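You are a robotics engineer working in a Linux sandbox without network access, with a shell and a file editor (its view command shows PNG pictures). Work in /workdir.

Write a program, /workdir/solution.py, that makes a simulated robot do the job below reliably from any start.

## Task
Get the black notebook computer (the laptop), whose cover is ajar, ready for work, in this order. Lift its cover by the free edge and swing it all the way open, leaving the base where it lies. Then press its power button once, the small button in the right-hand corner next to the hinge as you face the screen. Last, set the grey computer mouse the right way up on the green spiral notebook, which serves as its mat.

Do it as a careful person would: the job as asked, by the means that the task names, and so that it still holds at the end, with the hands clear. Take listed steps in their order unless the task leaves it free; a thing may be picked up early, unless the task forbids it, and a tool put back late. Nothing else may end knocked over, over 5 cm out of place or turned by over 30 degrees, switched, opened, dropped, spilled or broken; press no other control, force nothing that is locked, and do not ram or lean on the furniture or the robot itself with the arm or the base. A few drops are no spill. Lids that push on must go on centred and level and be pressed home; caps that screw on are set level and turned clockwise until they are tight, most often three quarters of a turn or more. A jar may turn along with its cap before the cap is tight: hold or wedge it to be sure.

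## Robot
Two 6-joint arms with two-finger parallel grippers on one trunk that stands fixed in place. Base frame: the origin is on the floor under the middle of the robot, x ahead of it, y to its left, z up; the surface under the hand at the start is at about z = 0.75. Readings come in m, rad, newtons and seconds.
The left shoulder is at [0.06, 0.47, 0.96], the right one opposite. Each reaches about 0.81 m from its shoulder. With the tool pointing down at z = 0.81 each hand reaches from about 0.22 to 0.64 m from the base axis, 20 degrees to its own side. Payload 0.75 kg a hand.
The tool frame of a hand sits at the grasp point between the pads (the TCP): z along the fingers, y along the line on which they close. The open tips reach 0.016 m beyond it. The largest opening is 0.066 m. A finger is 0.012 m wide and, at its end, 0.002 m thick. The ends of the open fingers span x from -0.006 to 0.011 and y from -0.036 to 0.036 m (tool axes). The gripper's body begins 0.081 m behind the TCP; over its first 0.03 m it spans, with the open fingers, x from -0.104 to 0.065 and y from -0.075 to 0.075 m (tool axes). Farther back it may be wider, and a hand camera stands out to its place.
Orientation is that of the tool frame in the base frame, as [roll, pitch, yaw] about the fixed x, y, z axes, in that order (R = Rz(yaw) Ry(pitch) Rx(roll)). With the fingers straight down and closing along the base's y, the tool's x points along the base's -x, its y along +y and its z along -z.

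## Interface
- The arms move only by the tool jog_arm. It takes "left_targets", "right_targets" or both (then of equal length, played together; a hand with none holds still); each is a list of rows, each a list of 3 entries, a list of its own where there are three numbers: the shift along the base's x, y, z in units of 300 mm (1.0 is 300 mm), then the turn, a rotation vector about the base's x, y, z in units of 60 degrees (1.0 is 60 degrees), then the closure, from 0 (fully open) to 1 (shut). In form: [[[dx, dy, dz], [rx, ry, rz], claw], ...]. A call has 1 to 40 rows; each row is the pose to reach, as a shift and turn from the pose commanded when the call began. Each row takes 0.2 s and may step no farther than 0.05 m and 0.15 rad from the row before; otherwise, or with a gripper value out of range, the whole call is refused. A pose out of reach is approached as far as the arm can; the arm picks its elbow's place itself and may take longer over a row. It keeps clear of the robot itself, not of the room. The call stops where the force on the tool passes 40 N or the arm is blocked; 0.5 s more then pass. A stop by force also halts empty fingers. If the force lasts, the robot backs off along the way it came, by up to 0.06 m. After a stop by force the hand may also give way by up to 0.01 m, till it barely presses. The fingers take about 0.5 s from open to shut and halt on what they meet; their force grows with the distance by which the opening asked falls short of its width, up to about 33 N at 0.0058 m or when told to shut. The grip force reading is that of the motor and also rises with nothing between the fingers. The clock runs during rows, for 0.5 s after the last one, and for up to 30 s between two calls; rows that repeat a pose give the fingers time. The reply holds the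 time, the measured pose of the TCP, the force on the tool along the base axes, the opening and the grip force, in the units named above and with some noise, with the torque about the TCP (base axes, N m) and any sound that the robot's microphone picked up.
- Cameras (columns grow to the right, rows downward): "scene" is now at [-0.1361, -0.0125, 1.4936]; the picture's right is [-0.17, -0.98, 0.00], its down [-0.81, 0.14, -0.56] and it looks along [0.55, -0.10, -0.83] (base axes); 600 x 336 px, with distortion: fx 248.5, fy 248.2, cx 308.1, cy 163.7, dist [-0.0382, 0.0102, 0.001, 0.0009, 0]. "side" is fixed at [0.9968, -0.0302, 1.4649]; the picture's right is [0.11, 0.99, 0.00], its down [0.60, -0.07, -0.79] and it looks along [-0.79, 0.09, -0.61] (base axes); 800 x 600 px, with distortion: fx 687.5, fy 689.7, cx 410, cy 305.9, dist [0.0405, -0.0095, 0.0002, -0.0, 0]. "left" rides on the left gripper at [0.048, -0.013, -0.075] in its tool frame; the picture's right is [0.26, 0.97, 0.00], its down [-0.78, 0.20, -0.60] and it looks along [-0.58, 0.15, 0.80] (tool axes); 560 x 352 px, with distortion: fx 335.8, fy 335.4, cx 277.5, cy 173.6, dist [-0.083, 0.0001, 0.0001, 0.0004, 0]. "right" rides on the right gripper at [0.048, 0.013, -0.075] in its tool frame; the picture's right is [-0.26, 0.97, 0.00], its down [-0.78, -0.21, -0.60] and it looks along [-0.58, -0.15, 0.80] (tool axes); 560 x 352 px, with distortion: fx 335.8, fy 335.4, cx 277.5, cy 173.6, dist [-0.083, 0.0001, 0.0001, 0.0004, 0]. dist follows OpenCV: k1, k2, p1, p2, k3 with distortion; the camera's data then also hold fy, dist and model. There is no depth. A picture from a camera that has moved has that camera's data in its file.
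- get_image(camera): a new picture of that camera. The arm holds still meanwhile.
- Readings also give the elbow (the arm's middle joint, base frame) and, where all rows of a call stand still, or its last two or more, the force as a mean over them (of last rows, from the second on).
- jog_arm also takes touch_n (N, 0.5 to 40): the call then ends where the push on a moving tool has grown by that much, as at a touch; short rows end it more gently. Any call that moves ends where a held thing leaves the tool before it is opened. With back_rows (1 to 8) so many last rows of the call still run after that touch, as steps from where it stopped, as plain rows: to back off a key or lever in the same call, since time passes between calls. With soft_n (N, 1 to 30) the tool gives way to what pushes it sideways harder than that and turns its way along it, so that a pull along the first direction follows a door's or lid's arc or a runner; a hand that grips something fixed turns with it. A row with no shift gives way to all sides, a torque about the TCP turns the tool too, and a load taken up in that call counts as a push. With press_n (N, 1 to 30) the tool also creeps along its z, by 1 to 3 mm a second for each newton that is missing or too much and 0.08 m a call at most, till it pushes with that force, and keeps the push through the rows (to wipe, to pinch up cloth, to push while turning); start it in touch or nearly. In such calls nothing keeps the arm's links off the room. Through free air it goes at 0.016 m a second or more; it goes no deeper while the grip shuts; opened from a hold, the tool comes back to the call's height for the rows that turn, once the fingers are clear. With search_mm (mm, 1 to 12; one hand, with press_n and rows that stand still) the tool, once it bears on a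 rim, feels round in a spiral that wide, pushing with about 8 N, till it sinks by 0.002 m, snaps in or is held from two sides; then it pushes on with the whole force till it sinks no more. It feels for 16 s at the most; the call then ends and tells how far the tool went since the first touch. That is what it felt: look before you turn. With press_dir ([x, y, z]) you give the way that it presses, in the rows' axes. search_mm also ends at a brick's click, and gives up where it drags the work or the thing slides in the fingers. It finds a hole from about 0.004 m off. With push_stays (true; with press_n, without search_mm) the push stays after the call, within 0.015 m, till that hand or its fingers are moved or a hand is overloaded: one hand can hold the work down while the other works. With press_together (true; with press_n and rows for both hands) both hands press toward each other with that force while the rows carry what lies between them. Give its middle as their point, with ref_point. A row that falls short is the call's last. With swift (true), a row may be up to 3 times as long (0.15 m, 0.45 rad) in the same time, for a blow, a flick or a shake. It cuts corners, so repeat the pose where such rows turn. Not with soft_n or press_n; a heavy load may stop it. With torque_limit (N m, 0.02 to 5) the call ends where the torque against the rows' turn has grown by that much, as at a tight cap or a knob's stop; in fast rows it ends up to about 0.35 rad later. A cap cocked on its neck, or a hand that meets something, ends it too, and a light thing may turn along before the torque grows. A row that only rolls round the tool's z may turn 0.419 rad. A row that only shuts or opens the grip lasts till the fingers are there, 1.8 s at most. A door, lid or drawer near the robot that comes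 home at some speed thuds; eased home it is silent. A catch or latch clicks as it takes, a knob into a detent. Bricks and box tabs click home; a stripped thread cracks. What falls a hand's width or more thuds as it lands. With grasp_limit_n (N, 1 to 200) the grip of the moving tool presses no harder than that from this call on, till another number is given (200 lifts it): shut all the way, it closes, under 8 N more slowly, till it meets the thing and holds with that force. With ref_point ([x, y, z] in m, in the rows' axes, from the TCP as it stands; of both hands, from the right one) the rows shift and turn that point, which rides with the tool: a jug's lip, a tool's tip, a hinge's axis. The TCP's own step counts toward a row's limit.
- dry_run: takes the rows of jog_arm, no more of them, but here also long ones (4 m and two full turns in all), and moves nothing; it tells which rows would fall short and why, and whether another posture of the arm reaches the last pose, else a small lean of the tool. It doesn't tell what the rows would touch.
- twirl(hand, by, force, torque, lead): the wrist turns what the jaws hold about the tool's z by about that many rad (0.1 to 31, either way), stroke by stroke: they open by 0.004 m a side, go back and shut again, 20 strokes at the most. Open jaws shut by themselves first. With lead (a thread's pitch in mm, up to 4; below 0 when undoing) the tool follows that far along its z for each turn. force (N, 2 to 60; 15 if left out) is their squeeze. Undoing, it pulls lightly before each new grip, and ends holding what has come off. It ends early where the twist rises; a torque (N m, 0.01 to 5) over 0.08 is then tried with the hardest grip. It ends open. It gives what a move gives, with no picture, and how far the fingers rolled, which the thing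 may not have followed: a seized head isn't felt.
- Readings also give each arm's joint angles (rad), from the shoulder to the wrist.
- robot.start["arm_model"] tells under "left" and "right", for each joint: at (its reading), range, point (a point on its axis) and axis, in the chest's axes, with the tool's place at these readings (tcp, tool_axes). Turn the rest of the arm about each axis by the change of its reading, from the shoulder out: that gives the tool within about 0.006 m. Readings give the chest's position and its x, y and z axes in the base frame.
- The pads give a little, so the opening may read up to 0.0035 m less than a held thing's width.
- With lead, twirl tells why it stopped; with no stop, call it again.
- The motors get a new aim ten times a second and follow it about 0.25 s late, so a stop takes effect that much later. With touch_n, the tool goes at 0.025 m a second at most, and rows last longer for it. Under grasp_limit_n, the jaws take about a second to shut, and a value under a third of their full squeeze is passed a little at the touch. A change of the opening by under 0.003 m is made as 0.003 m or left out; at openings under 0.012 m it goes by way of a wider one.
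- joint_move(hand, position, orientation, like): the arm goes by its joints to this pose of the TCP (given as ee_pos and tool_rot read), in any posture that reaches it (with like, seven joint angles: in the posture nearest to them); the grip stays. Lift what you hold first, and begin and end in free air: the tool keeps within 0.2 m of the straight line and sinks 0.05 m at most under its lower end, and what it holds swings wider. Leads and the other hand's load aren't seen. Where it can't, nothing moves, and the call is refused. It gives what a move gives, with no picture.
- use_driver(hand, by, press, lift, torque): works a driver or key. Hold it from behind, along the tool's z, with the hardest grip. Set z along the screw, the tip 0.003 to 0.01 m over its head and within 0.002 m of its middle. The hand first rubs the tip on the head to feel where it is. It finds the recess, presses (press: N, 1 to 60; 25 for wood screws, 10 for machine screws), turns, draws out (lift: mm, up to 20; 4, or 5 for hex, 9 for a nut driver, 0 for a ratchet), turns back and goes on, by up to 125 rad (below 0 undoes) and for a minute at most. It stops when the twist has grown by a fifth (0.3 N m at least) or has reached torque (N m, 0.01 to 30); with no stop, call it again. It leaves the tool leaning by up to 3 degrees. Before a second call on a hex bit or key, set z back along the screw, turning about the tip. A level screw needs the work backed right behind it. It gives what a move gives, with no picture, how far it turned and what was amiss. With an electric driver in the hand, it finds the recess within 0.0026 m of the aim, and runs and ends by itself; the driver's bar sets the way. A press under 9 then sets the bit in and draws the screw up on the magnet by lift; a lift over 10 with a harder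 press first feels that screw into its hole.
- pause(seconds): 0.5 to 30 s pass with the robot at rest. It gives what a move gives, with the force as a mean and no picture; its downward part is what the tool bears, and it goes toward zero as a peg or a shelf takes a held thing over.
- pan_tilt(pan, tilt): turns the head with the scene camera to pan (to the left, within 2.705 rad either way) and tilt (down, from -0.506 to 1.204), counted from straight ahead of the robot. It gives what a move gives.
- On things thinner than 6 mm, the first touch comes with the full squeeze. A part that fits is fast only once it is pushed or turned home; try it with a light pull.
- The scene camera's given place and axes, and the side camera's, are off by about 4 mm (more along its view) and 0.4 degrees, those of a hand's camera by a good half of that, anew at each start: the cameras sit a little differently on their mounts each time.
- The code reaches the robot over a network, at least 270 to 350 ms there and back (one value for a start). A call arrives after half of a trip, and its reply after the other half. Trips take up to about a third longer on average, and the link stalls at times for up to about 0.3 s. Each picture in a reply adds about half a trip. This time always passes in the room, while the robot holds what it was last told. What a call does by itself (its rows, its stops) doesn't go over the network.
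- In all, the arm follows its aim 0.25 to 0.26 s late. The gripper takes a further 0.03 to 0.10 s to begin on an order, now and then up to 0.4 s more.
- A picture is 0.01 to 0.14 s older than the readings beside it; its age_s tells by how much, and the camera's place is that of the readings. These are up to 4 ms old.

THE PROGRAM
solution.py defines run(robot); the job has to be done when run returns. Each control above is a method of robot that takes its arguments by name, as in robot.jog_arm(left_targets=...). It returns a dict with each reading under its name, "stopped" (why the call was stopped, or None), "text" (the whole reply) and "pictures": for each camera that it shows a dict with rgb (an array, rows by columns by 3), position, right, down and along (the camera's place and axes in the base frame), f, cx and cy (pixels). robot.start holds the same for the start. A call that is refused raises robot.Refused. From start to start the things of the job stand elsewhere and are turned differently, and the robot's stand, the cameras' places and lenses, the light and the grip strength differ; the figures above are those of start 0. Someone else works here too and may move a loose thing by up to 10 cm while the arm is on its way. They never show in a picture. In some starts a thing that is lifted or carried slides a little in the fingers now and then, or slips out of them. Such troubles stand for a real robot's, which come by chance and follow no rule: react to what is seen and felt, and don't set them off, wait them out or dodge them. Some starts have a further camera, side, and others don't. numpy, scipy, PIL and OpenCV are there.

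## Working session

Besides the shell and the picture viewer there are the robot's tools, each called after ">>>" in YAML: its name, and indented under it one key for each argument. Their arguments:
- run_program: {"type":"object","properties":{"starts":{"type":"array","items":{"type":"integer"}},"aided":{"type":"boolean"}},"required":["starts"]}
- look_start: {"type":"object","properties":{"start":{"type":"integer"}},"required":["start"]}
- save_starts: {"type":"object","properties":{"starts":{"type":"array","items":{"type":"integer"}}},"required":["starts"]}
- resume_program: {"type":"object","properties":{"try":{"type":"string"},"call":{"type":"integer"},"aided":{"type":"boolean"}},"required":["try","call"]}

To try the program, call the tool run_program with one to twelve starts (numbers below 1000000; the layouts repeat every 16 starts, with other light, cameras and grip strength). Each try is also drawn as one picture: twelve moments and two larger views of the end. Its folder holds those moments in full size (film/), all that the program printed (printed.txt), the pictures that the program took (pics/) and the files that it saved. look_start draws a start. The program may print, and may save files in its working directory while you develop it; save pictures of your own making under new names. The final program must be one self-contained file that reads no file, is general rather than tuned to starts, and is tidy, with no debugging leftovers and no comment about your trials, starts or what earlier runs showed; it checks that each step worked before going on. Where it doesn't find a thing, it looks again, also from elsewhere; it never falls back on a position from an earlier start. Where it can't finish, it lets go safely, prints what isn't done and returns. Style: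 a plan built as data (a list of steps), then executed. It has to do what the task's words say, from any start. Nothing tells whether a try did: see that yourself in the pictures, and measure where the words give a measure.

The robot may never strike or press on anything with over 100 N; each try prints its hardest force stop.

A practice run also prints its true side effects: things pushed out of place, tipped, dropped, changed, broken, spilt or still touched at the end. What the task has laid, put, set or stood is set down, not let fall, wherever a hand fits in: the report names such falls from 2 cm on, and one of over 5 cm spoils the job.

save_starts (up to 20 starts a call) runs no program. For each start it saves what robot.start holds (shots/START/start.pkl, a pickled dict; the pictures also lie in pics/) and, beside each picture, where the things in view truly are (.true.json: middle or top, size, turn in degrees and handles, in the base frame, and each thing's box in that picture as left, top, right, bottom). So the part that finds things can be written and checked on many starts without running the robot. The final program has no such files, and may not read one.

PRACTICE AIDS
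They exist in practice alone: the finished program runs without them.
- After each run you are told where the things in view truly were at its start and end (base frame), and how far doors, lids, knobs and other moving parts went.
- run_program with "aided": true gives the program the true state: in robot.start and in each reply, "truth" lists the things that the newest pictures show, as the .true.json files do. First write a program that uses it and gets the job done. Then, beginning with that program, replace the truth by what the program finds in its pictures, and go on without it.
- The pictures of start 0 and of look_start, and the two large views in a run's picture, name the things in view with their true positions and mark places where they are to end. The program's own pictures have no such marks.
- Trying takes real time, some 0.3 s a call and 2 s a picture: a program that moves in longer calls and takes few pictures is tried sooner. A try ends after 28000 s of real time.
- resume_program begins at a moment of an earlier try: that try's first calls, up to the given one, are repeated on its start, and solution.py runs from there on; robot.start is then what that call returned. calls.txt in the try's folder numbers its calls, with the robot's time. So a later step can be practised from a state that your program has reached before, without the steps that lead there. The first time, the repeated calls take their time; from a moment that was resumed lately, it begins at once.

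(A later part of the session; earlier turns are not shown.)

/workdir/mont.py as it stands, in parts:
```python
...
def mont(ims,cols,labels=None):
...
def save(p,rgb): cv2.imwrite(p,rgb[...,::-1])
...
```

View /workdir/tmp/a.png

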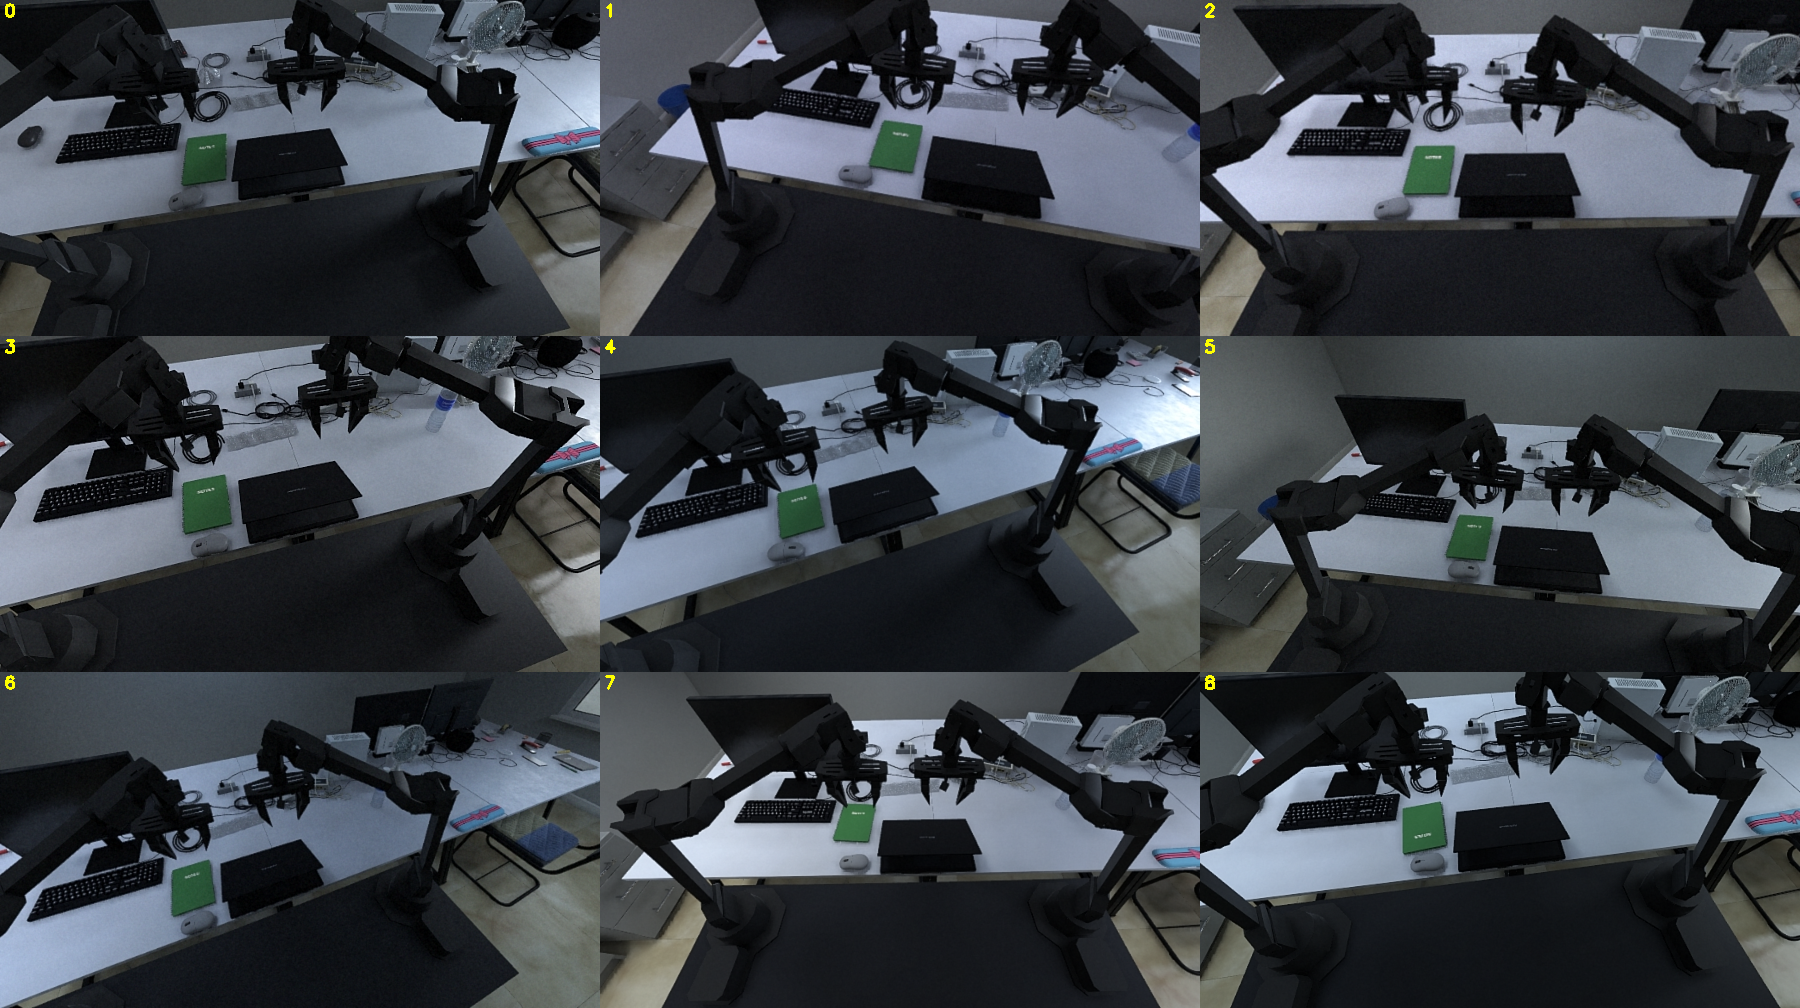

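View /workdir/tmp/b.png

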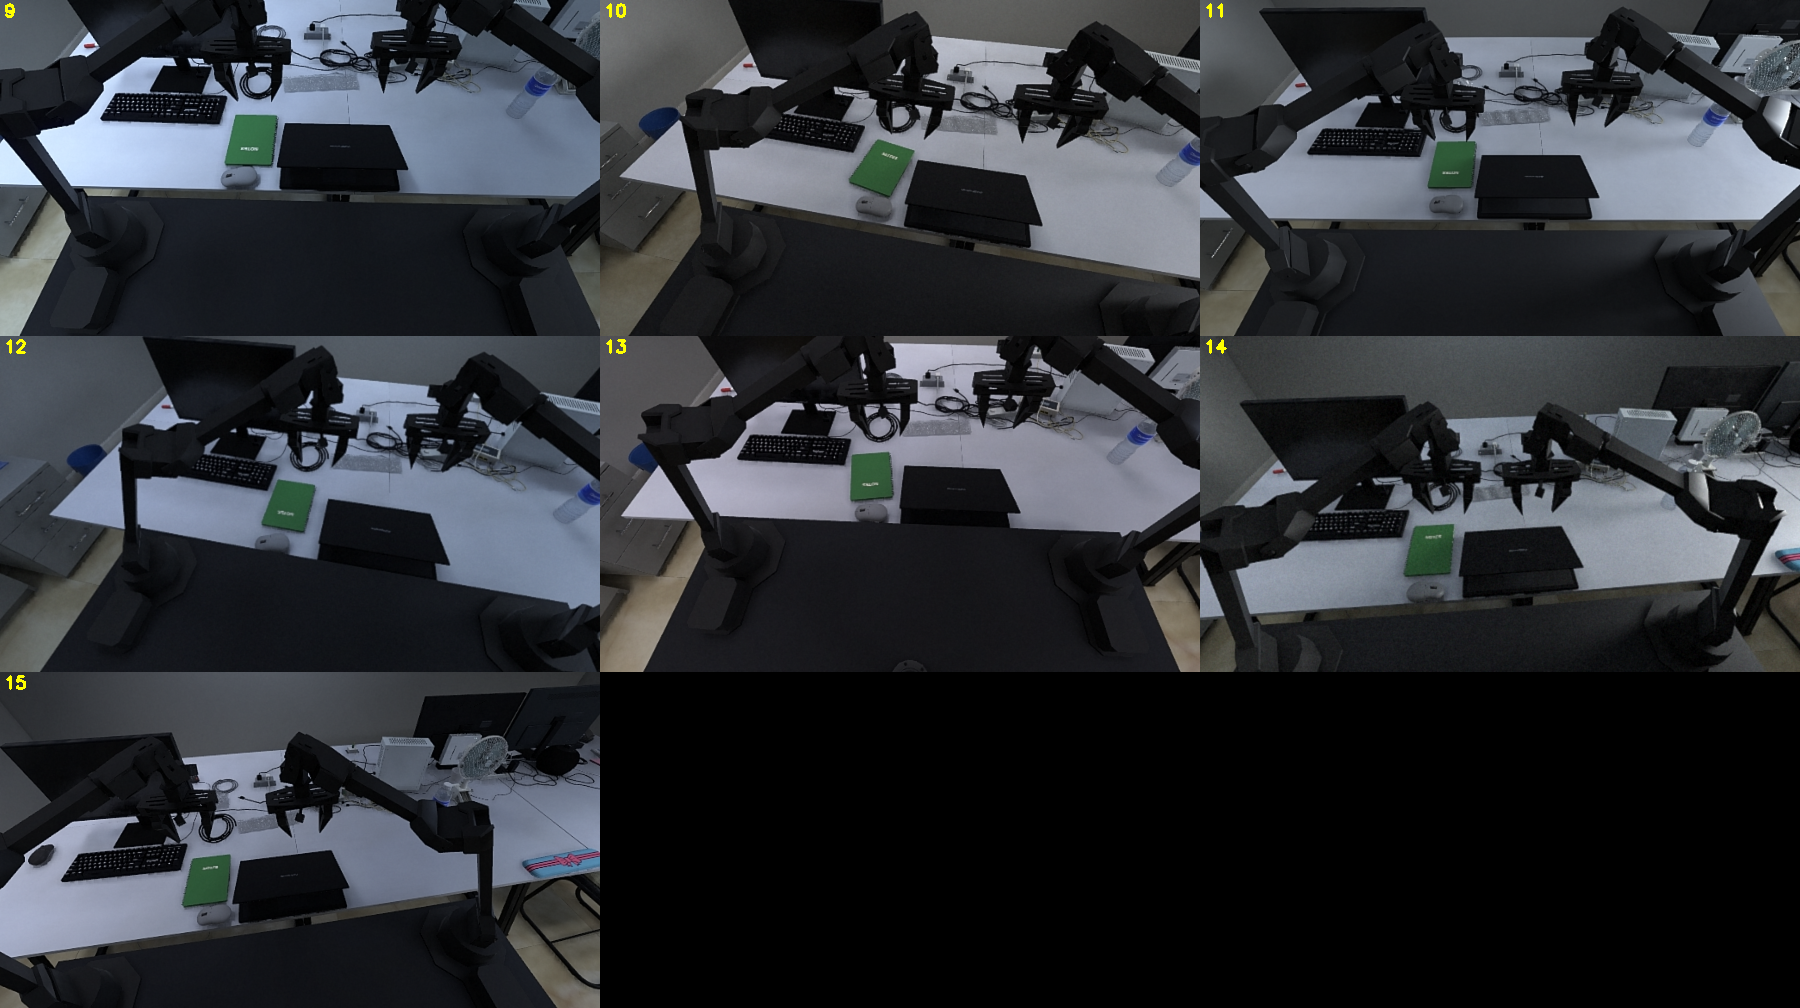

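View /workdir/tmp/c.png

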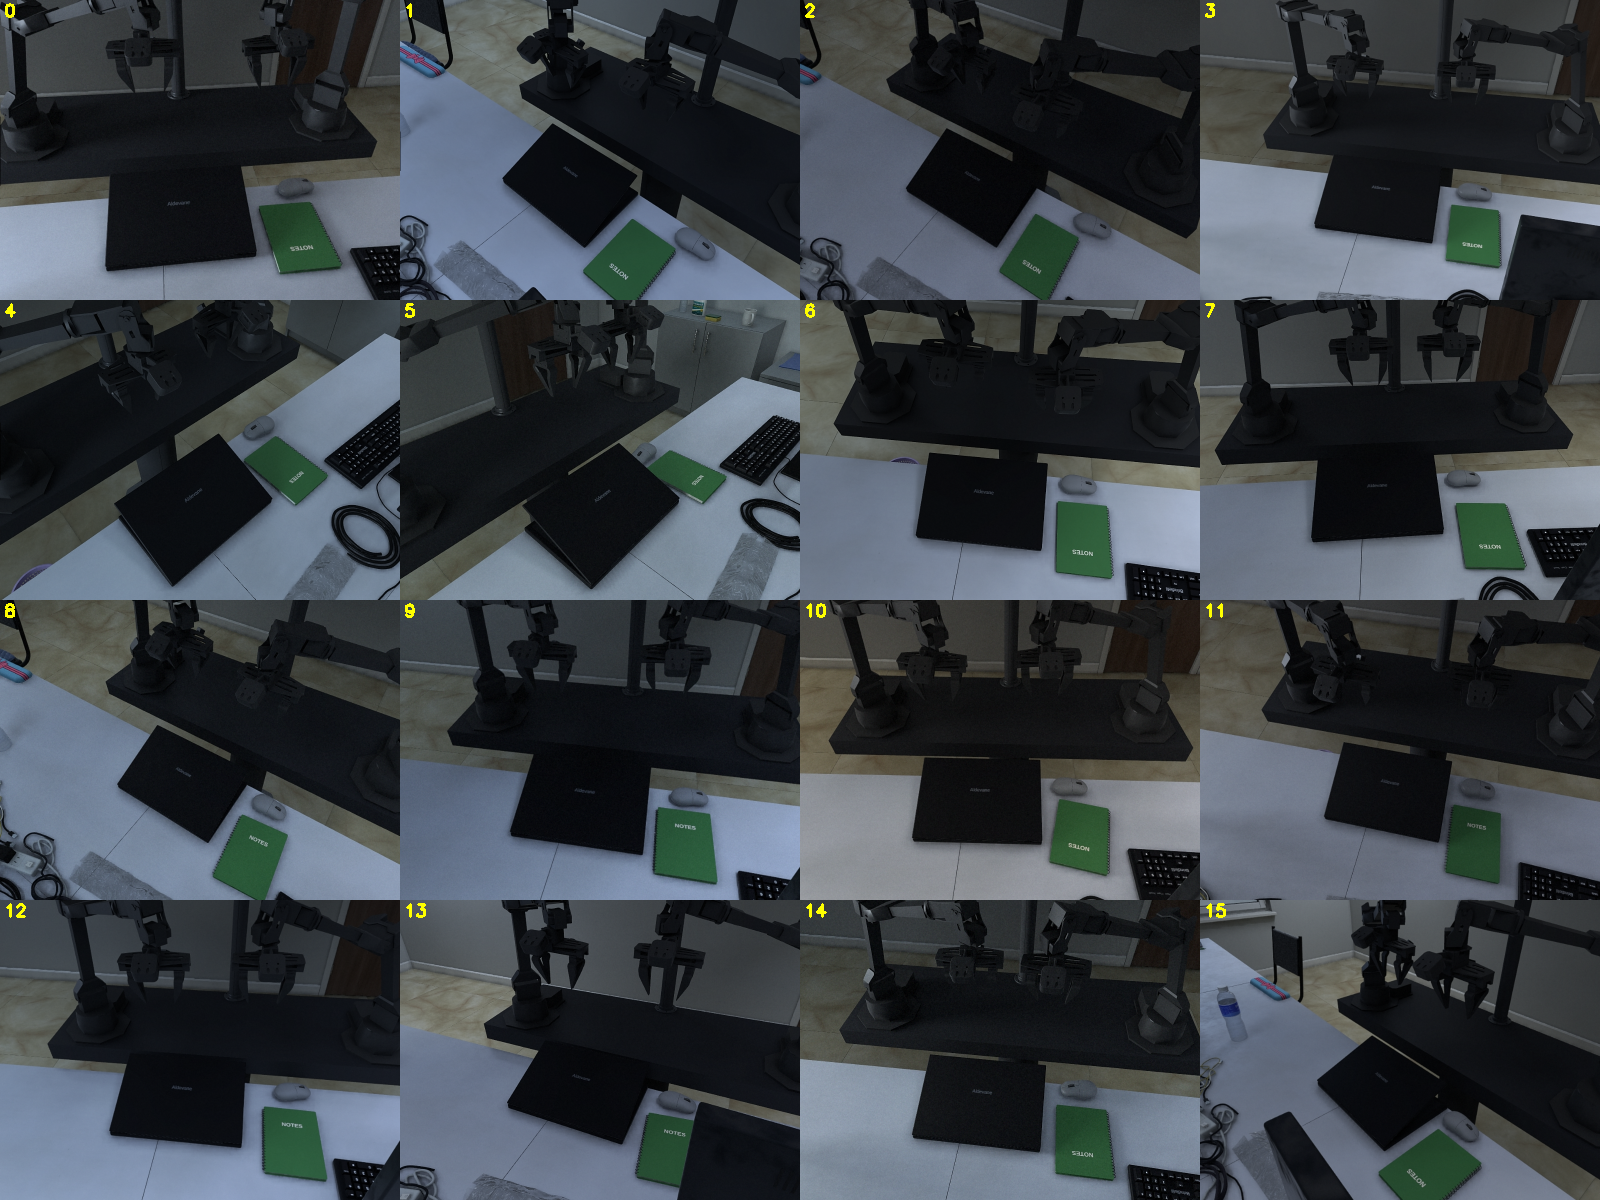

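```bash
cd /workdir; cat > geo.py <<'EOF'
import numpy as np, cv2, pickle, json
from scipy.spatial.transform import Rotation as Rot
class Cam:
    def __init__(s,p):
        s.rgb=p.get('rgb'); s.pos=np.array(p['position'],float)
        R=np.array([p['right'],p['down'],p['along']],float).T
        u,_,v=np.linalg.svd(R); s.R=u@v
        s.K=np.array([[p['f'],0,p['cx']],[0,p.get('fy',p['f']),p['cy']],[0,0,1.]]); s.d=np.array(p.get('dist',[0]*5),float)
    def proj(s,P):
        P=(np.asarray(P,float).reshape(-1,3)-s.pos)@s.R
        return cv2.projectPoints(P,np.zeros(3),np.zeros(3),s.K,s.d)[0].reshape(-1,2)
    def rays(s,uv):
        n=cv2.undistortPoints(np.asarray(uv,float).reshape(-1,1,2),s.K,s.d).reshape(-1,2)
        r=np.c_[n,np.ones(len(n))]@s.R.T
        return r/np.linalg.norm(r,axis=1)[:,None]
    def onz(s,uv,z):
        r=s.rays(uv); return s.pos+r*((z-s.pos[2])/r[:,2])[:,None]
def load(i):
    s=pickle.load(open(f'/workdir/shots/{i}/start.pkl','rb'))
    T={}
    for c in s['pictures']:
        for o in json.load(open(f'/workdir/shots/{i}/pics/000_{c}.true.json'))['things']: T[o['name']]=o
    return s,T
def tri(cams,uvs):
    A=np.zeros((3,3));b=np.zeros(3)
    for c,uv in zip(cams,uvs):
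        r=c.rays(uv)[0];M=np.eye(3)-np.outer(r,r);A+=M;b+=M@c.pos
    return np.linalg.solve(A,b)
EOF
python3 -c "
from geo import *; from mont import *
s,T=load(7)
print(T.keys())
c=Cam(s['pictures']['scene']); d=Cam(s['pictures']['side'])
for z in (0.82,0.833,0.85): print(z,c.onz([[300,208]],z), d.onz([[400,278]],z))
a=cv2.resize(gam(c.rgb)[110:230,200:420],None,fx=5,fy=5,interpolation=cv2.INTER_CUBIC)
save('tmp/a.png',mont([a,gam(d.rgb)],2))
ims=[];L=[]
for i in (1,5,7,12):
    s,T=load(i); print(T.keys())
    for k in ('left','right'): ims.append(gam(s['pictures'][k]['rgb']));L.append(f'{i}{k}')
save('tmp/b.png',mont(ims[:6],3,L))
"
```

```text
dict_keys(['laptop lid', 'computer mouse', 'notebook', 'laptop'])
0.82 [[0.19290879 0.01604516 0.82      ]] [[1.40007753e-01 7.71897328e-04 8.20000000e-01]]
0.833 [[0.18666685 0.0156987  0.833     ]] [[ 1.57336990e-01 -2.23150694e-04  8.33000000e-01]]
0.85 [[0.17850432 0.01524564 0.85      ]] [[ 0.1799983  -0.00152437  0.85      ]]
dict_keys(['laptop lid', 'computer mouse', 'notebook', 'laptop'])
dict_keys(['laptop lid', 'computer mouse', 'notebook', 'laptop'])
dict_keys(['laptop lid', 'computer mouse', 'notebook', 'laptop'])
dict_keys(['laptop lid', 'computer mouse', 'notebook', 'laptop'])
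```

View /workdir/tmp/a.png

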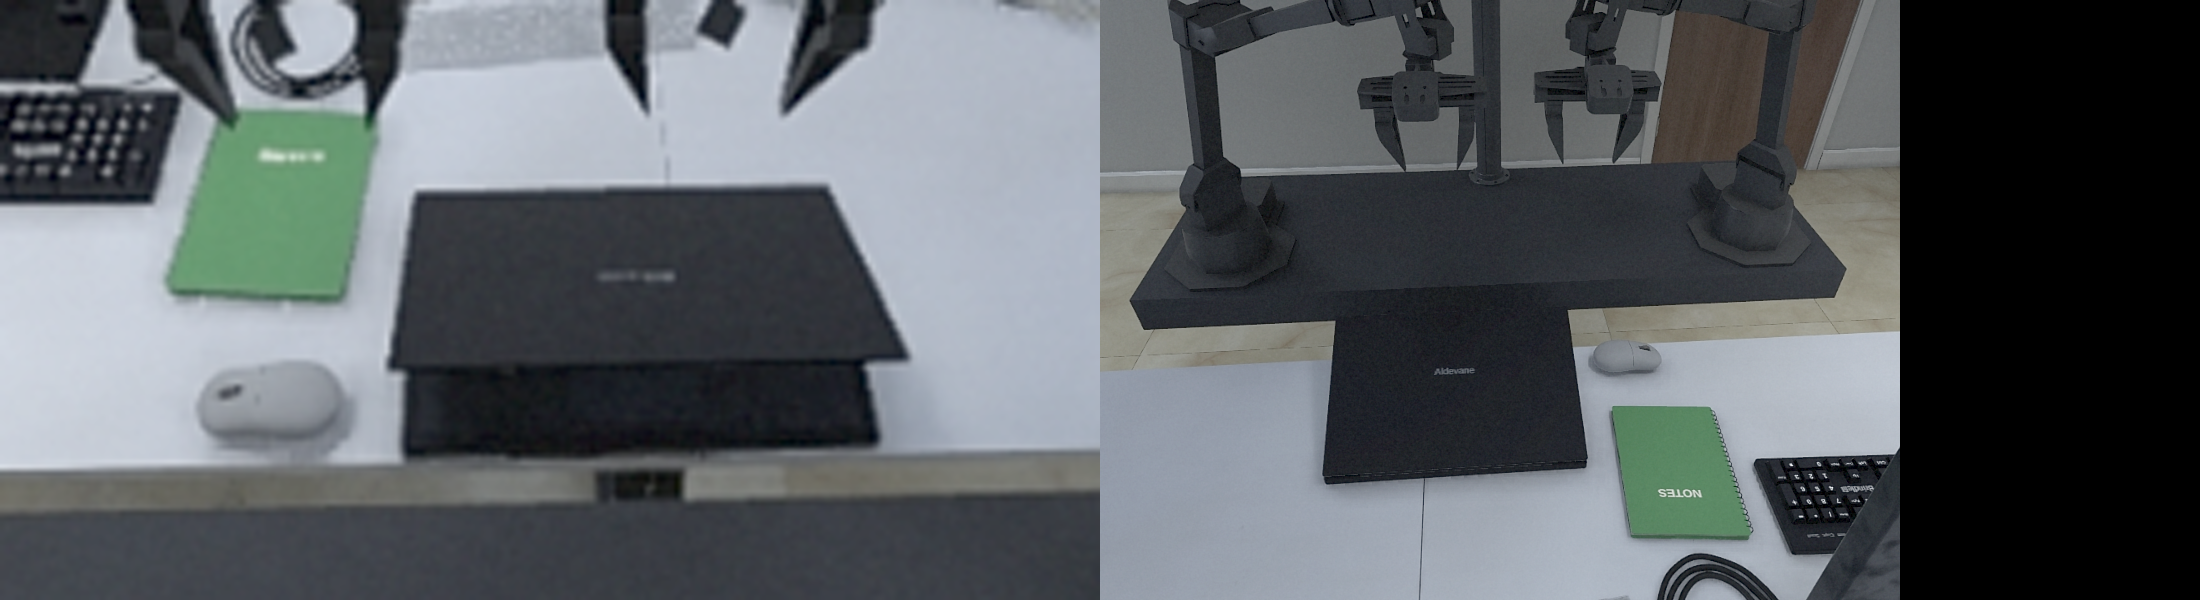

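View /workdir/tmp/b.png

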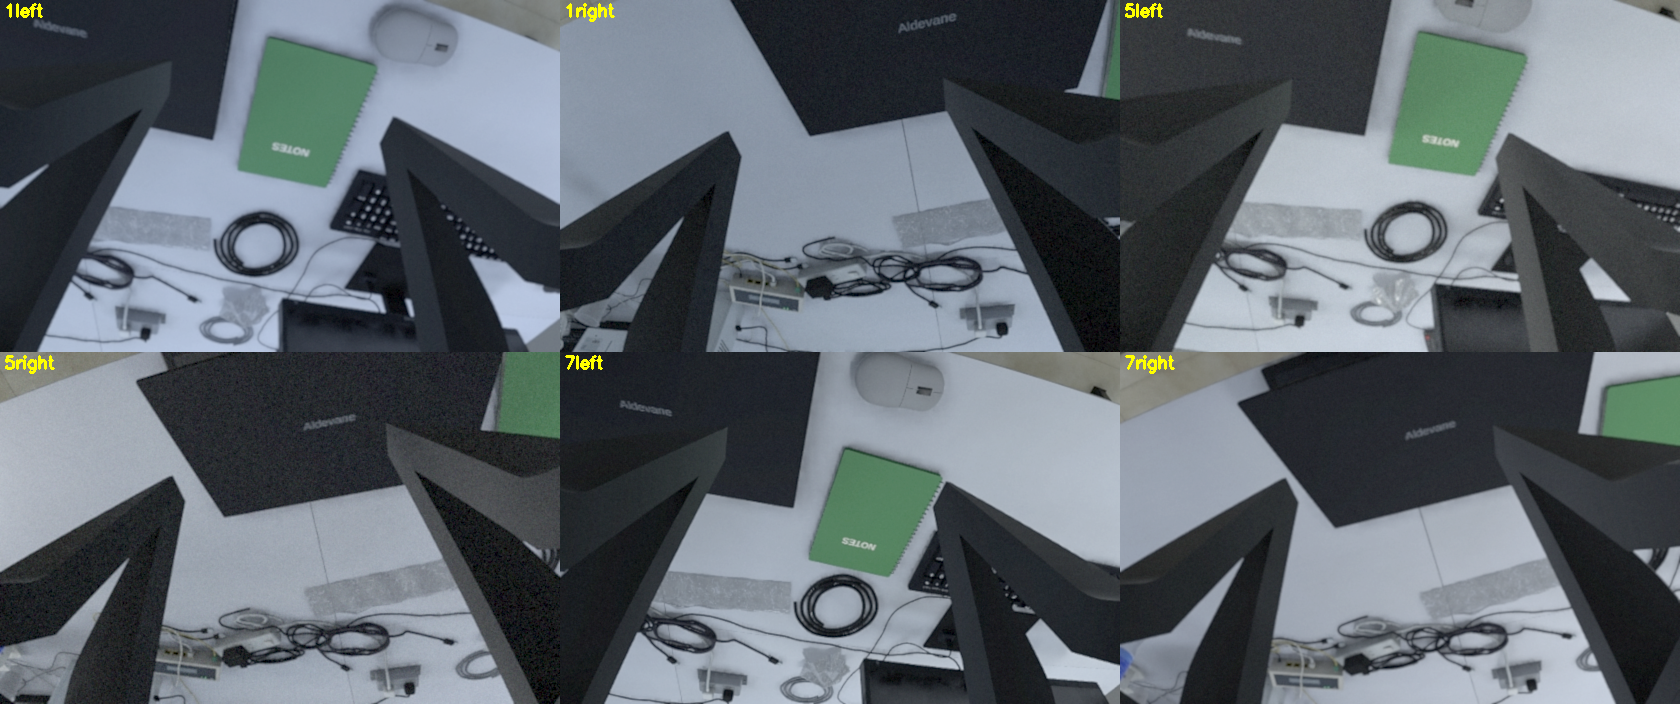

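```bash
cd /workdir; cat > kin.py <<'EOF'
from geo import *
from scipy.optimize import least_squares
class Arm:
    def __init__(s,st,h):
        m=st['arm_model'][h]; s.at=np.array(m['at']); s.rng=np.array(m['range']); c=np.array(st['chest position'])
        s.pt=np.array(m['point'])+c; s.ax=np.array(m['axis']); s.tcp=np.array(m['tcp'])+c; s.R=np.array(m['tool_axes']).T
    def fk(s,q,allp=False):
        R=np.eye(3);t=np.zeros(3);P=[]
        for i in range(7):
            P.append(R@s.pt[i]+t)
            if i==2: continue
            r=Rot.from_rotvec(s.ax[i]*(q[i]-s.at[i])).as_matrix()
            t=t+R@(s.pt[i]-r@s.pt[i]); R=R@r
        return (R@s.tcp+t,R@s.R,np.array(P)) if allp else (R@s.tcp+t,R@s.R)
    def ik(s,p,R,q0=None):
        q0=s.at if q0 is None else q0
        def f(q):
            a,b=s.fk(q); return np.r_[a-p,0.2*Rot.from_matrix(b@R.T).as_rotvec(),q[2]]
        r=least_squares(f,q0); return r.x,np.linalg.norm(r.fun)
def frame(z,x):
    z=np.array(z,float);z/=np.linalg.norm(z);x=np.array(x,float);x=x-z*(x@z);x/=np.linalg.norm(x);return np.array([x,np.cross(z,x),z]).T
EOF
python3 -c "
from kin import *
np.set_printoptions(precision=2,suppress=True)
s,T=load(0); A=Arm(s,'right'); B=Arm(s,'left')
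for xh,y in ((0.444,-0.13),(0.544,-0.13),(0.494,-0.03)):
  q=None
  for th,pi in ((20,40),(45,50),(70,70),(90,85),(105,95)):
    t=np.radians(th);p=np.radians(pi)
    q,e=A.ik(np.array([xh-0.225*np.cos(t),y,0.772+0.225*np.sin(t)]),frame([np.cos(p),0,-np.sin(p)],[0,-1,0]),q);print(xh,y,th,q,round(e,4))
  for nm,z,x in (('cam to lid',[.36,0,-1],[1,0,0]),('cam right',[.45,0,-1],[0,-1,0]),('cam left',[.45,0,-1],[0,1,0]),('cam rear',[.55,0,-1],[-1,0,0])):
    q2,e=A.ik(np.array([xh-0.025,y-.155,0.79]),frame(z,x),q);print('   btn',nm,q2,round(e,4))
for p in ([.236,.2],[.28,.36],[.245,.15],[.445,.27],[.5,.17]):
  for x in ([0,1,0],[0,-1,0]):
    print(p,x,*B.ik(np.array(p+[.78]),frame([0,0,-1],x)))
"
```

```text
0.444 -0.13 20 [ 1.51  0.37 -0.    2.14 -1.15  1.    0.79] 0.0
0.444 -0.13 45 [ 1.29  0.15  0.    2.01 -0.85  0.97  0.22] 0.0
0.444 -0.13 70 [ 0.96  0.22 -0.    1.58 -0.31  1.15 -0.51] 0.0
0.444 -0.13 90 [ 0.75  0.52  0.    1.04 -0.06  1.52 -0.82] 0.0
0.444 -0.13 105 [ 0.64  0.99 -0.    0.2   0.06  2.   -0.91] 0.0071
   btn cam to lid [ 0.57  2.27  0.   -1.73 -0.24  2.29 -2.77] 0.0
   btn cam right [ 0.59  2.31 -0.   -1.78 -0.29  2.23 -1.21] 0.0
   btn cam left [ 0.59  0.37 -0.    2.17 -0.77  0.33  2.85] 0.0
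   btn cam rear [ 0.61  2.36 -0.   -1.83 -0.34  2.16  0.36] 0.0
0.544 -0.13 20 [ 1.23  0.41  0.    2.06 -1.3   0.85  0.67] 0.0
0.544 -0.13 45 [ 1.05  0.26  0.    1.84 -0.84  0.84 -0.01] 0.0
0.544 -0.13 70 [ 0.79  0.44 -0.    1.25 -0.26  1.21 -0.72] 0.0
0.544 -0.13 90 [ 0.63  0.98 -0.    0.2  -0.05  1.85 -0.96] 0.0128
0.544 -0.13 105 [ 0.54  1.02 -0.    0.2   0.05  1.78 -1.01] 0.0634
   btn cam to lid [ 0.44  2.1  -0.   -1.35 -0.17  2.07 -2.8 ] 0.0
   btn cam right [ 0.46  2.14  0.   -1.41 -0.2   2.02 -1.24] 0.0
   btn cam left [ 0.46  0.55 -0.    1.81 -0.44  0.44  2.39] 0.0
   btn cam rear [ 0.47  2.19 -0.   -1.47 -0.24  1.96  0.33] 0.0
0.494 -0.03 20 [ 1.41  0.6   0.    1.68 -1.08  1.03  0.52] 0.0
0.494 -0.03 45 [ 1.25  0.46 -0.    1.51 -0.77  1.06  0.03] 0.0
0.494 -0.03 70 [ 0.99  0.64  0.    0.92 -0.29  1.4  -0.56] 0.0
0.494 -0.03 90 [ 0.81  0.99  0.    0.2  -0.07  1.78 -0.78] 0.0318
0.494 -0.03 105 [ 0.71  1.03  0.    0.2   0.06  1.72 -0.84] 0.0757
   btn cam to lid [ 0.7   0.6   0.    1.69 -0.38  0.62 -2.16] 0.0
   btn cam right [ 0.72  0.58  0.    1.74 -0.54  0.56 -0.43] 0.0
   btn cam left [ 0.72  0.58 -0.    1.74 -0.54  0.55  2.71] 0.0
   btn cam rear [ 0.74  0.58 -0.    1.79 -0.73  0.5   1.34] 0.0
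[0.236, 0.2] [0, 1, 0] [ 0.99  0.32 -0.    2.21 -0.    0.61 -0.58] 4.701522324796517e-12
[0.236, 0.2] [0, -1, 0] [ 0.99  0.32 -0.    2.21  0.    0.61  2.56] 3.9490924840977325e-12
[0.28, 0.36] [0, 1, 0] [ 0.46  0.17 -0.    2.5  -0.    0.48 -1.11] 7.764046482757511e-15
[0.28, 0.36] [0, -1, 0] [ 0.46  0.17 -0.    2.5   0.    0.48  2.03] 6.366906329741493e-14
[0.245, 0.15] [0, 1, 0] [ 1.05  0.42  0.    2.02 -0.    0.7  -0.52] 1.0961223521603327e-14
[0.245, 0.15] [0, -1, 0] [1.05 0.42 0.   2.02 0.   0.7  2.62] 1.548826342504137e-14
[0.445, 0.27] [0, 1, 0] [ 0.48  0.57  0.    1.74 -0.    0.84 -1.09] 1.0289340631377066e-08
[0.445, 0.27] [0, -1, 0] [ 0.48  0.57 -0.    1.74  0.    0.83  2.05] 3.94957236644755e-08
[0.5, 0.17] [0, 1, 0] [ 0.6   0.85  0.    1.19 -0.    1.11 -0.97] 5.431018912589717e-09
[0.5, 0.17] [0, -1, 0] [ 0.6   0.85 -0.    1.19  0.    1.11  2.17] 7.102392754196532e-09
```

```bash
cd /workdir; cat > devlib.py <<'EOF'
import numpy as np, cv2, pickle
from scipy.spatial.transform import Rotation as Rot
np.set_printoptions(precision=4,suppress=True,linewidth=200)
def frame(z,x):
    z=np.array(z,float);z/=np.linalg.norm(z);x=np.array(x,float);x=x-z*(x@z);x/=np.linalg.norm(x);return np.array([x,np.cross(z,x),z]).T
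class Dev:
    def __init__(s,robot):
        s.r=robot; s.last=robot.start; s.log=[('start',robot.start)]
        s.claw={h:float(np.clip(1-robot.start[h+'_grip_width']/0.066,0,1)) for h in ('left','right')}
    def pose(s,h): return np.array(s.last[h+'_ee_pos']),Rot.from_euler('xyz',s.last[h+'_tool_rot']).as_matrix()
    def note(s,tag,r):
        s.log.append((tag,r))
        if 'left_ee_pos' in r: s.last=r
        return r
    def truth(s,r=None): return {o['name']:o for o in (r or s.log[-1][1]).get('truth',[])}
    def path(s,h,way,tag='',step=0.03,turn=0.12,hold=0,**kw):
        p0,R0=s.pose(h); p,R,c=p0,R0,s.claw[h]; rows=[]
        for w in way:
            p1=p if w[0] is None else np.array(w[0],float); R1=R if w[1] is None else w[1]; c1=c if w[2] is None else w[2]
            rv=Rot.from_matrix(R1@R.T).as_rotvec()
            n=max(1,int(np.ceil(max(np.linalg.norm(p1-p)/step,np.linalg.norm(rv)/turn))))
            for k in range(1,n+1):
                f=k/n
                rows.append([((p+(p1-p)*f-p0)/0.3).tolist(),((Rot.from_rotvec(rv*f)*Rot.from_matrix(R@R0.T)).as_rotvec()/(np.pi/3)).tolist(),float(c1)])
            p,R,c=p1,R1,c1
        rows+=[rows[-1]]*hold
        r=s.note(tag,s.r.jog_arm(**{h+'_targets':rows},**kw)); s.claw[h]=c
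        a,b=s.pose(h)
        print(f"{len(s.log)-1} {tag} t={r['t']:.1f} n={len(rows)} pos",a,'err',np.round((a-p)*1000,1),np.round(np.degrees(Rot.from_matrix(b@R.T).as_rotvec()),1),'F',r[h+'_contact_force'],'w',r[h+'_grip_width'],r[h+'_grip_force'],r['stopped'] or '',[l for l in r['text'].split('\n') if 'sound' in l.lower() or 'heard' in l.lower()] or '')
        return r
    def go(s,h,p=None,R=None,c=None,tag='',**kw): return s.path(h,[(p,R,c)],tag,**kw)
    def pic(s,cam,tag=''):
        r=s.note(tag or cam,s.r.get_image(camera=cam)); return r['pictures'][cam]
    def save(s): pickle.dump(s.log,open('log.pkl','wb'))
def run(robot):
    d=Dev(robot)
    try: main(d)
    finally: d.save()
EOF
cat > e1.py <<'EOF'
def main(d):
    print(d.r.start['truth'])
    T=d.truth(); piv=np.array(T['laptop lid']['pivot'])
    def pose(th,pi,r,n,w=0.066):
        t=np.radians(th);p=np.radians(pi)
        R=frame([np.cos(p),0,-np.sin(p)],[0,-1,0])
        tip=piv+r*np.array([-np.cos(t),0,np.sin(t)])+n*np.array([np.sin(t),0,np.cos(t)])
        return tip-R@[0,w/2,0.016],R,1-w/0.066
    p,R,c=pose(20,40,0.262,0.06)
    r=d.go('right',p,R,c,'pre'); print(r['text']); print(r.keys(), list(r['pictures']))
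    d.pic('side');d.pic('right')
    d.go('right',*pose(20,40,0.255,-0.016),'front'); d.pic('side');d.pic('right')
    d.go('right',*pose(20,40,0.215,-0.02),'in'); d.pic('side');d.pic('right')
    for a,b in ((20,40),(40,60),(60,80),(80,100),(100,108)):
        d.path('right',[pose(t,40+(t-20)*15/85,0.218,-0.004) for t in np.linspace(a,b,5)[1:]],f'arc{b}')
        d.pic('side'); print('   ',d.truth()['laptop lid']['now'],d.truth()['laptop lid']['pivot']);d.pic('right')
    d.go('right',*pose(105,55,0.26,-0.08),'back'); d.pic('side');d.pic('scene')
    print(d.log[-1][1]['text']); print(d.truth())
    b=piv+[-0.025,-0.155,0]
    R=frame([.36,0,-1],[1,0,0])
    d.go('right',b+[-0.05,0,0.15],R,0,'over');d.pic('right');d.pic('scene')
    d.go('right',b+[-0.02,0,0.07],R,0,'over');d.pic('right');d.pic('scene')
    d.go('right',None,None,1,'shut',hold=3);d.pic('right');print(d.truth());d.pic('side')
EOF
cat devlib.py e1.py > solution.py
```

```text
(no output)
```

>>> run_program:
  starts: [5]
  aided: true

```text
start 5: the program ran to its end; ended at 35 s after 36 calls; force stops 0; side effects: laptop was pushed out of place; picture: runs/002_start5/film.png
truly, at the start (base frame, m): laptop lid middle [0.382, -0.08, 0.813], turned to 19.9 degrees (shut 0.0, open 105.0); computer mouse middle [0.289, 0.209, 0.769], turned -176.0 degrees; notebook middle [0.445, 0.22, 0.756], turned -90.0 degrees; laptop middle [0.375, -0.08, 0.76], turned 90.0 degrees
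truly, at the end (base frame, m): laptop lid middle [0.432, -0.077, 0.8], turned to 13.7 degrees (shut 0.0, open 105.0); computer mouse middle [0.289, 0.209, 0.769], turned -176.0 degrees; notebook middle [0.445, 0.22, 0.756], turned -90.0 degrees; laptop middle [0.428, -0.078, 0.76], turned 91.0 degrees; plastic wrapper middle [0.732, -0.025, 0.761], its own corners [[0.712, 0.119, 0.778], [0.741, -0.168, 0.777], [0.752, -0.169, 0.778], [0.723, 0.118, 0.777]], 52% lying open; tangled dark cable middle [0.819, -0.222, 0.765]; small strip's lead middle [0.825, -0.196, 0.758]; small power strip middle [0.833, -0.326, 0.763], turned -76.0 degrees; spare black cable plug middle [0.813, -0.386, 0.754], turned 105.0 degrees; desktop adapter middle [0.839, -0.351, 0.785], turned -76.0 degrees
truly, parts that move: laptop lid turns from 0 (shut) to 105 (open) degrees: 19.9 at the start, 13.7 to 25 on the way, 13.7 at the end; desktop computer power button slides from 0 (shut) to 2 (open) mm: -0 at the start, -0 to -0 on the way, -0 at the end
], [0.702, -0.175, 0.757]], 'top_z': 0.786, 'own_corners': [[0.712, 0.119, 0.778], [0.741, -0.168, 0.777], [0.752, -0.169, 0.778], [0.723, 0.118, 0.777]], 'lies_open': 0.52}}
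28 over t=28.8 n=14 pos [ 0.4116 -0.2383  0.9341] err [-6.4 -3.3 12.1] [ 1.   3.2 -0.5] F [13.5, 11.0, 0.4] w 0.066 0.1  
31 over t=31.3 n=4 pos [ 0.446  -0.2361  0.8558] err [-2.  -1.1 13.8] [ 0.8 -1.1  0.1] F [0.7, 1.7, 5.8] w 0.066 0.2  
34 shut t=34.1 n=4 pos [ 0.4467 -0.2365  0.8533] err [ 0.7 -0.4 -2.5] [ 0.2 -0.   0. ] F [-5.0, -1.7, 2.5] w 0.0 17.5  
{'laptop lid': {'name': 'laptop lid', 'centre': [0.432, -0.077, 0.8], 'handles': [[0.317, -0.08, 0.828]], 'moves': 'turns', 'axis': [-0.02, 1.0, 0.0], 'pivot': [0.547, -0.075, 0.772], 'now': 13.7, 'shut_open': [0.0, 105.0]}, 'computer mouse': {'name': 'computer mouse', 'centre': [0.289, 0.209, 0.769], 'size': [0.063, 0.112, 0.038], 'yaw': -176.0, 'tilt': 0, 'foot_top_z': [0.75, 0.788]}, 'notebook': {'name': 'notebook', 'centre': [0.445, 0.22, 0.756], 'size': [0.155, 0.21, 0.013], 'yaw': -90.0, 'tilt': 0, 'foot_top_z': [0.75, 0.763]}, 'laptop': {'name': 'laptop', 'centre': [0.428, -0.078, 0.76], 'size': [0.36, 0.245, 0.021], 'yaw': 91.0, 'tilt': 0, 'foot_top_z': [0.75, 0.771]}, 'plastic wrapper': {'name': 'plastic wrapper', 'centre': [0.732, -0.025, 0.761], 'corners': [[0.789, -0.167, 0.753], [0.762, 0.125, 0.757], [0.675, 0.117, 0.753], [0.702, -0.175, 0.757]], 'top_z': 0.786, 'own_corners': [[0.712, 0.119, 0.778], [0.741, -0.168, 0.777], [0.752, -0.169, 0.778], [0.723, 0.118, 0.777]], 'lies_open': 0.52}, 'tangled dark cable': {'name': 'tangled dark cable', 'centre': [0.819, -0.222, 0.765], 'corners': [[0.865, -0.173, 0.768], [0.83, -0.143, 0.776], [0.747, -0.347, 0.753], [0.774, -0.369, 0.753]], 'top_z': 0.778}, "small strip's lead": {'name': "small strip's lead", 'centre': [0.825, -0.196, 0.758], 'corners': [[1.023, -0.034, 0.796], [0.948, -0.032, 0.754], [0.748, -0.306, 0.758], [0.775, -0.334, 0.753]], 'top_z': 0.796},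 'small power strip': {'name': 'small power strip', 'centre': [0.833, -0.326, 0.763], 'size': [0.15, 0.044, 0.027], 'yaw': -76.0, 'tilt': 0, 'foot_top_z': [0.75, 0.777]}, 'spare black cable plug': {'name': 'spare black cable plug', 'centre': [0.813, -0.386, 0.754], 'size': [0.028, 0.012, 0.008], 'yaw': 105.0, 'tilt': 0, 'foot_top_z': [0.75, 0.758]}, 'desktop adapter': {'name': 'desktop adapter', 'centre': [0.839, -0.351, 0.785], 'size': [0.05, 0.034, 0.045], 'yaw': -76.0, 'tilt': 0, 'foot_top_z': [0.762, 0.807]}}
```

```bash
cd /workdir; ls runs/002_start5 runs/002_start5/pics | head -70 | tr '\n' ' '; cut -c1-330 runs/002_start5/printed.txt
```

```text
runs/002_start5: calls.txt film film.png log.pkl pics printed.txt solution.py  runs/002_start5/pics: 000_left.json 000_left.png 000_right.json 000_right.png 000_scene.json 000_scene.png 000_side.json 000_side.png 002_side.json 002_side.png 003_right.json 003_right.png 006_side.json 006_side.png 007_right.json 007_right.png 009_side.json 009_side.png 010_right.json 010_right.png 012_side.json 012_side.png 014_right.json 014_right.png 016_side.json 016_side.png 017_right.json 017_right.png 019_side.json 019_side.png 021_right.json 021_right.png 023_side.json 023_side.png 024_right.json 024_right.png 027_side.json 027_side.png 028_right.json 028_right.png 030_side.json 030_side.png 031_scene.json 031_scene.png 033_right.json 033_right.png 034_scene.json 034_scene.png 036_right.json 036_right.png 037_scene.json 037_scene.png 039_right.json 039_right.png 040_side.json 040_side.png [{'name': 'laptop lid', 'centre': [0.382, -0.08, 0.813], 'handles': [[0.271, -0.08, 0.853]], 'moves': 'turns', 'axis': [0.0, 1.0, 0.0], 'pivot': [0.493, -0.08, 0.772], 'now': 19.9, 'shut_open': [0.0, 105.0]}, {'name': 'computer mouse', 'centre': [0.289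, 0.209, 0.769], 'size': [0.063, 0.112, 0.038], 'yaw': -176.0, 'tilt': 0, 'foo
1 pre t=3.8 n=15 pos [ 0.274  -0.0814  0.9476] err [-2.3 -1.4 -6. ] [-1.3  1.7 -0.4] F [3.0, 15.0, -0.9] w 0.066 0.0  
t: 3.8
left_ee_pos: [0.2722, 0.1014, 1.1139]
left_tool_rot: [3.131, -0.005, 3.141]
left_contact_force: [-2.8, 6.3, -5.2]
left_wrist_torque: [-0.21, -0.12, -0.08]
left_grip_width: 0.066
left_grip_force: 0.1
left_joint angles: [1.049, 0.276, 0.0, 1.019, 0.0, 1.859, 1.047]
left_elbow: [0.1289, 0.3489, 1.2318]
right_ee_pos: [0.274, -0.0814, 0.9476]
right_tool_rot: [-2.299, -0.023, -1.578]
right_contact_force: [3.0, 15.0, -0.9]
right_wrist_torque: [-0.23, -0.06, -0.34]
right_grip_width: 0.066
right_grip_force: 0.0
right_joint angles: [1.407, 0.276, 0.0, 1.826, -0.956, 1.133, 0.307]
right_elbow: [0.0831, -0.3328, 1.2321]
right joints allow a turn about the tool's z of: [2.618, -3.316]
chest position: [-0.0001, -0.0, 0.96]
chest axes: [[1.0, 0.0, 0.0], [0.0, 1.0, 0.0], [0.0, 0.0, 1.0]]
head pan, tilt: [0.105, 0.763]
dict_keys(['stopped', 'text', 't', 'left_ee_pos', 'left_tool_rot', 'left_contact_force', 'left_wrist_torque', 'left_grip_width', 'left_grip_force', 'left_joint angles', 'left_elbow', 'right_ee_pos', 'right_tool_rot', 'right_contact_force', 'right_wrist_torque', 'right_grip_width', 'right_grip_force', 'right_joint angles', 'right
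4 front t=6.1 n=3 pos [ 0.258  -0.0798  0.893 ] err [ 1.1  0.2 13.3] [ 1.6 -0.3  0.6] F [-0.4, 4.4, 5.5] w 0.066 0.0  
7 in t=8.2 n=2 pos [ 0.2892 -0.0854  0.8576] err [-3.9 -5.4 -4.7] [-1.1 -0.2  0.2] F [-3.5, -13.8, 4.2] w 0.066 0.0  
10 arc40 t=11.0 n=5 pos [ 0.3301 -0.0806  0.9105] err [ -4.5  -0.6 -33.5] [-3.   2.3 -0.4] F [-3.0, -0.2, -20.0] w 0.066 0.6  
    22.4 [0.502, -0.079, 0.773]
13 arc60 t=13.7 n=5 pos [ 0.397  -0.0726  1.0022] err [3.2 7.4 9.2] [ 1.5 -0.5  0.5] F [-0.4, -0.8, -8.3] w 0.066 0.1  
    13.7 [0.547, -0.075, 0.772]
16 arc80 t=16.2 n=4 pos [ 0.4688 -0.0829  1.04  ] err [ 2.3 -2.9 20.7] [ 1.9 -1.4 -0.3] F [-12.4, -17.6, -6.7] w 0.066 0.0  
    13.7 [0.547, -0.075, 0.772]
19 arc100 t=18.9 n=4 pos [ 0.5462 -0.0779  1.0192] err [ 1.9  2.1 -0.5] [-0.1  0.2 -0.1] F [-21.6, -23.8, -10.1] w 0.066 0.1  
    13.7 [0.547, -0.075, 0.772]
22 arc108 t=21.8 n=4 pos [ 0.5764 -0.0797  0.9999] err [  1.7   0.3 -12.5] [-0.6  1.  -0.1] F [-0.3, 1.9, -0.9] w 0.066 0.0  
    13.7 [0.547, -0.075, 0.772]
25 back t=24.3 n=4 pos [ 0.5057 -0.0772  1.0711] err [ 4.8  2.8 -4.8] [-0.6  0.2 -0.1] F [20.8, 23.0, 8.3] w 0.066 0.0  
taken
{'laptop lid': {'name': 'laptop lid', 'centre': [0.432, -0.077, 0.8], 'handles': [[0.317, -0.08, 0.828]], 'moves': 'turns', 'axis': [-0.02, 1.0, 0.0], 'pivot': [0.547, -0.075, 0.772], 'now': 13.7, 'shut_open': [0.0, 105.0]}, 'computer mouse': {'name': 'computer mouse', 'centre': [0.289, 0.209, 0.769], 'size': [0.063, 0.112, 0.03
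28 over t=28.8 n=14 pos [ 0.4116 -0.2383  0.9341] err [-6.4 -3.3 12.1] [ 1.   3.2 -0.5] F [13.5, 11.0, 0.4] w 0.066 0.1  
31 over t=31.3 n=4 pos [ 0.446  -0.2361  0.8558] err [-2.  -1.1 13.8] [ 0.8 -1.1  0.1] F [0.7, 1.7, 5.8] w 0.066 0.2  
34 shut t=34.1 n=4 pos [ 0.4467 -0.2365  0.8533] err [ 0.7 -0.4 -2.5] [ 0.2 -0.   0. ] F [-5.0, -1.7, 2.5] w 0.0 17.5  
{'laptop lid': {'name': 'laptop lid', 'centre': [0.432, -0.077, 0.8], 'handles': [[0.317, -0.08, 0.828]], 'moves': 'turns', 'axis': [-0.02, 1.0, 0.0], 'pivot': [0.547, -0.075, 0.772], 'now': 13.7, 'shut_open': [0.0, 105.0]}, 'computer mouse': {'name': 'computer mouse', 'centre': [0.289, 0.209, 0.769], 'size': [0.063, 0.112, 0.03
```

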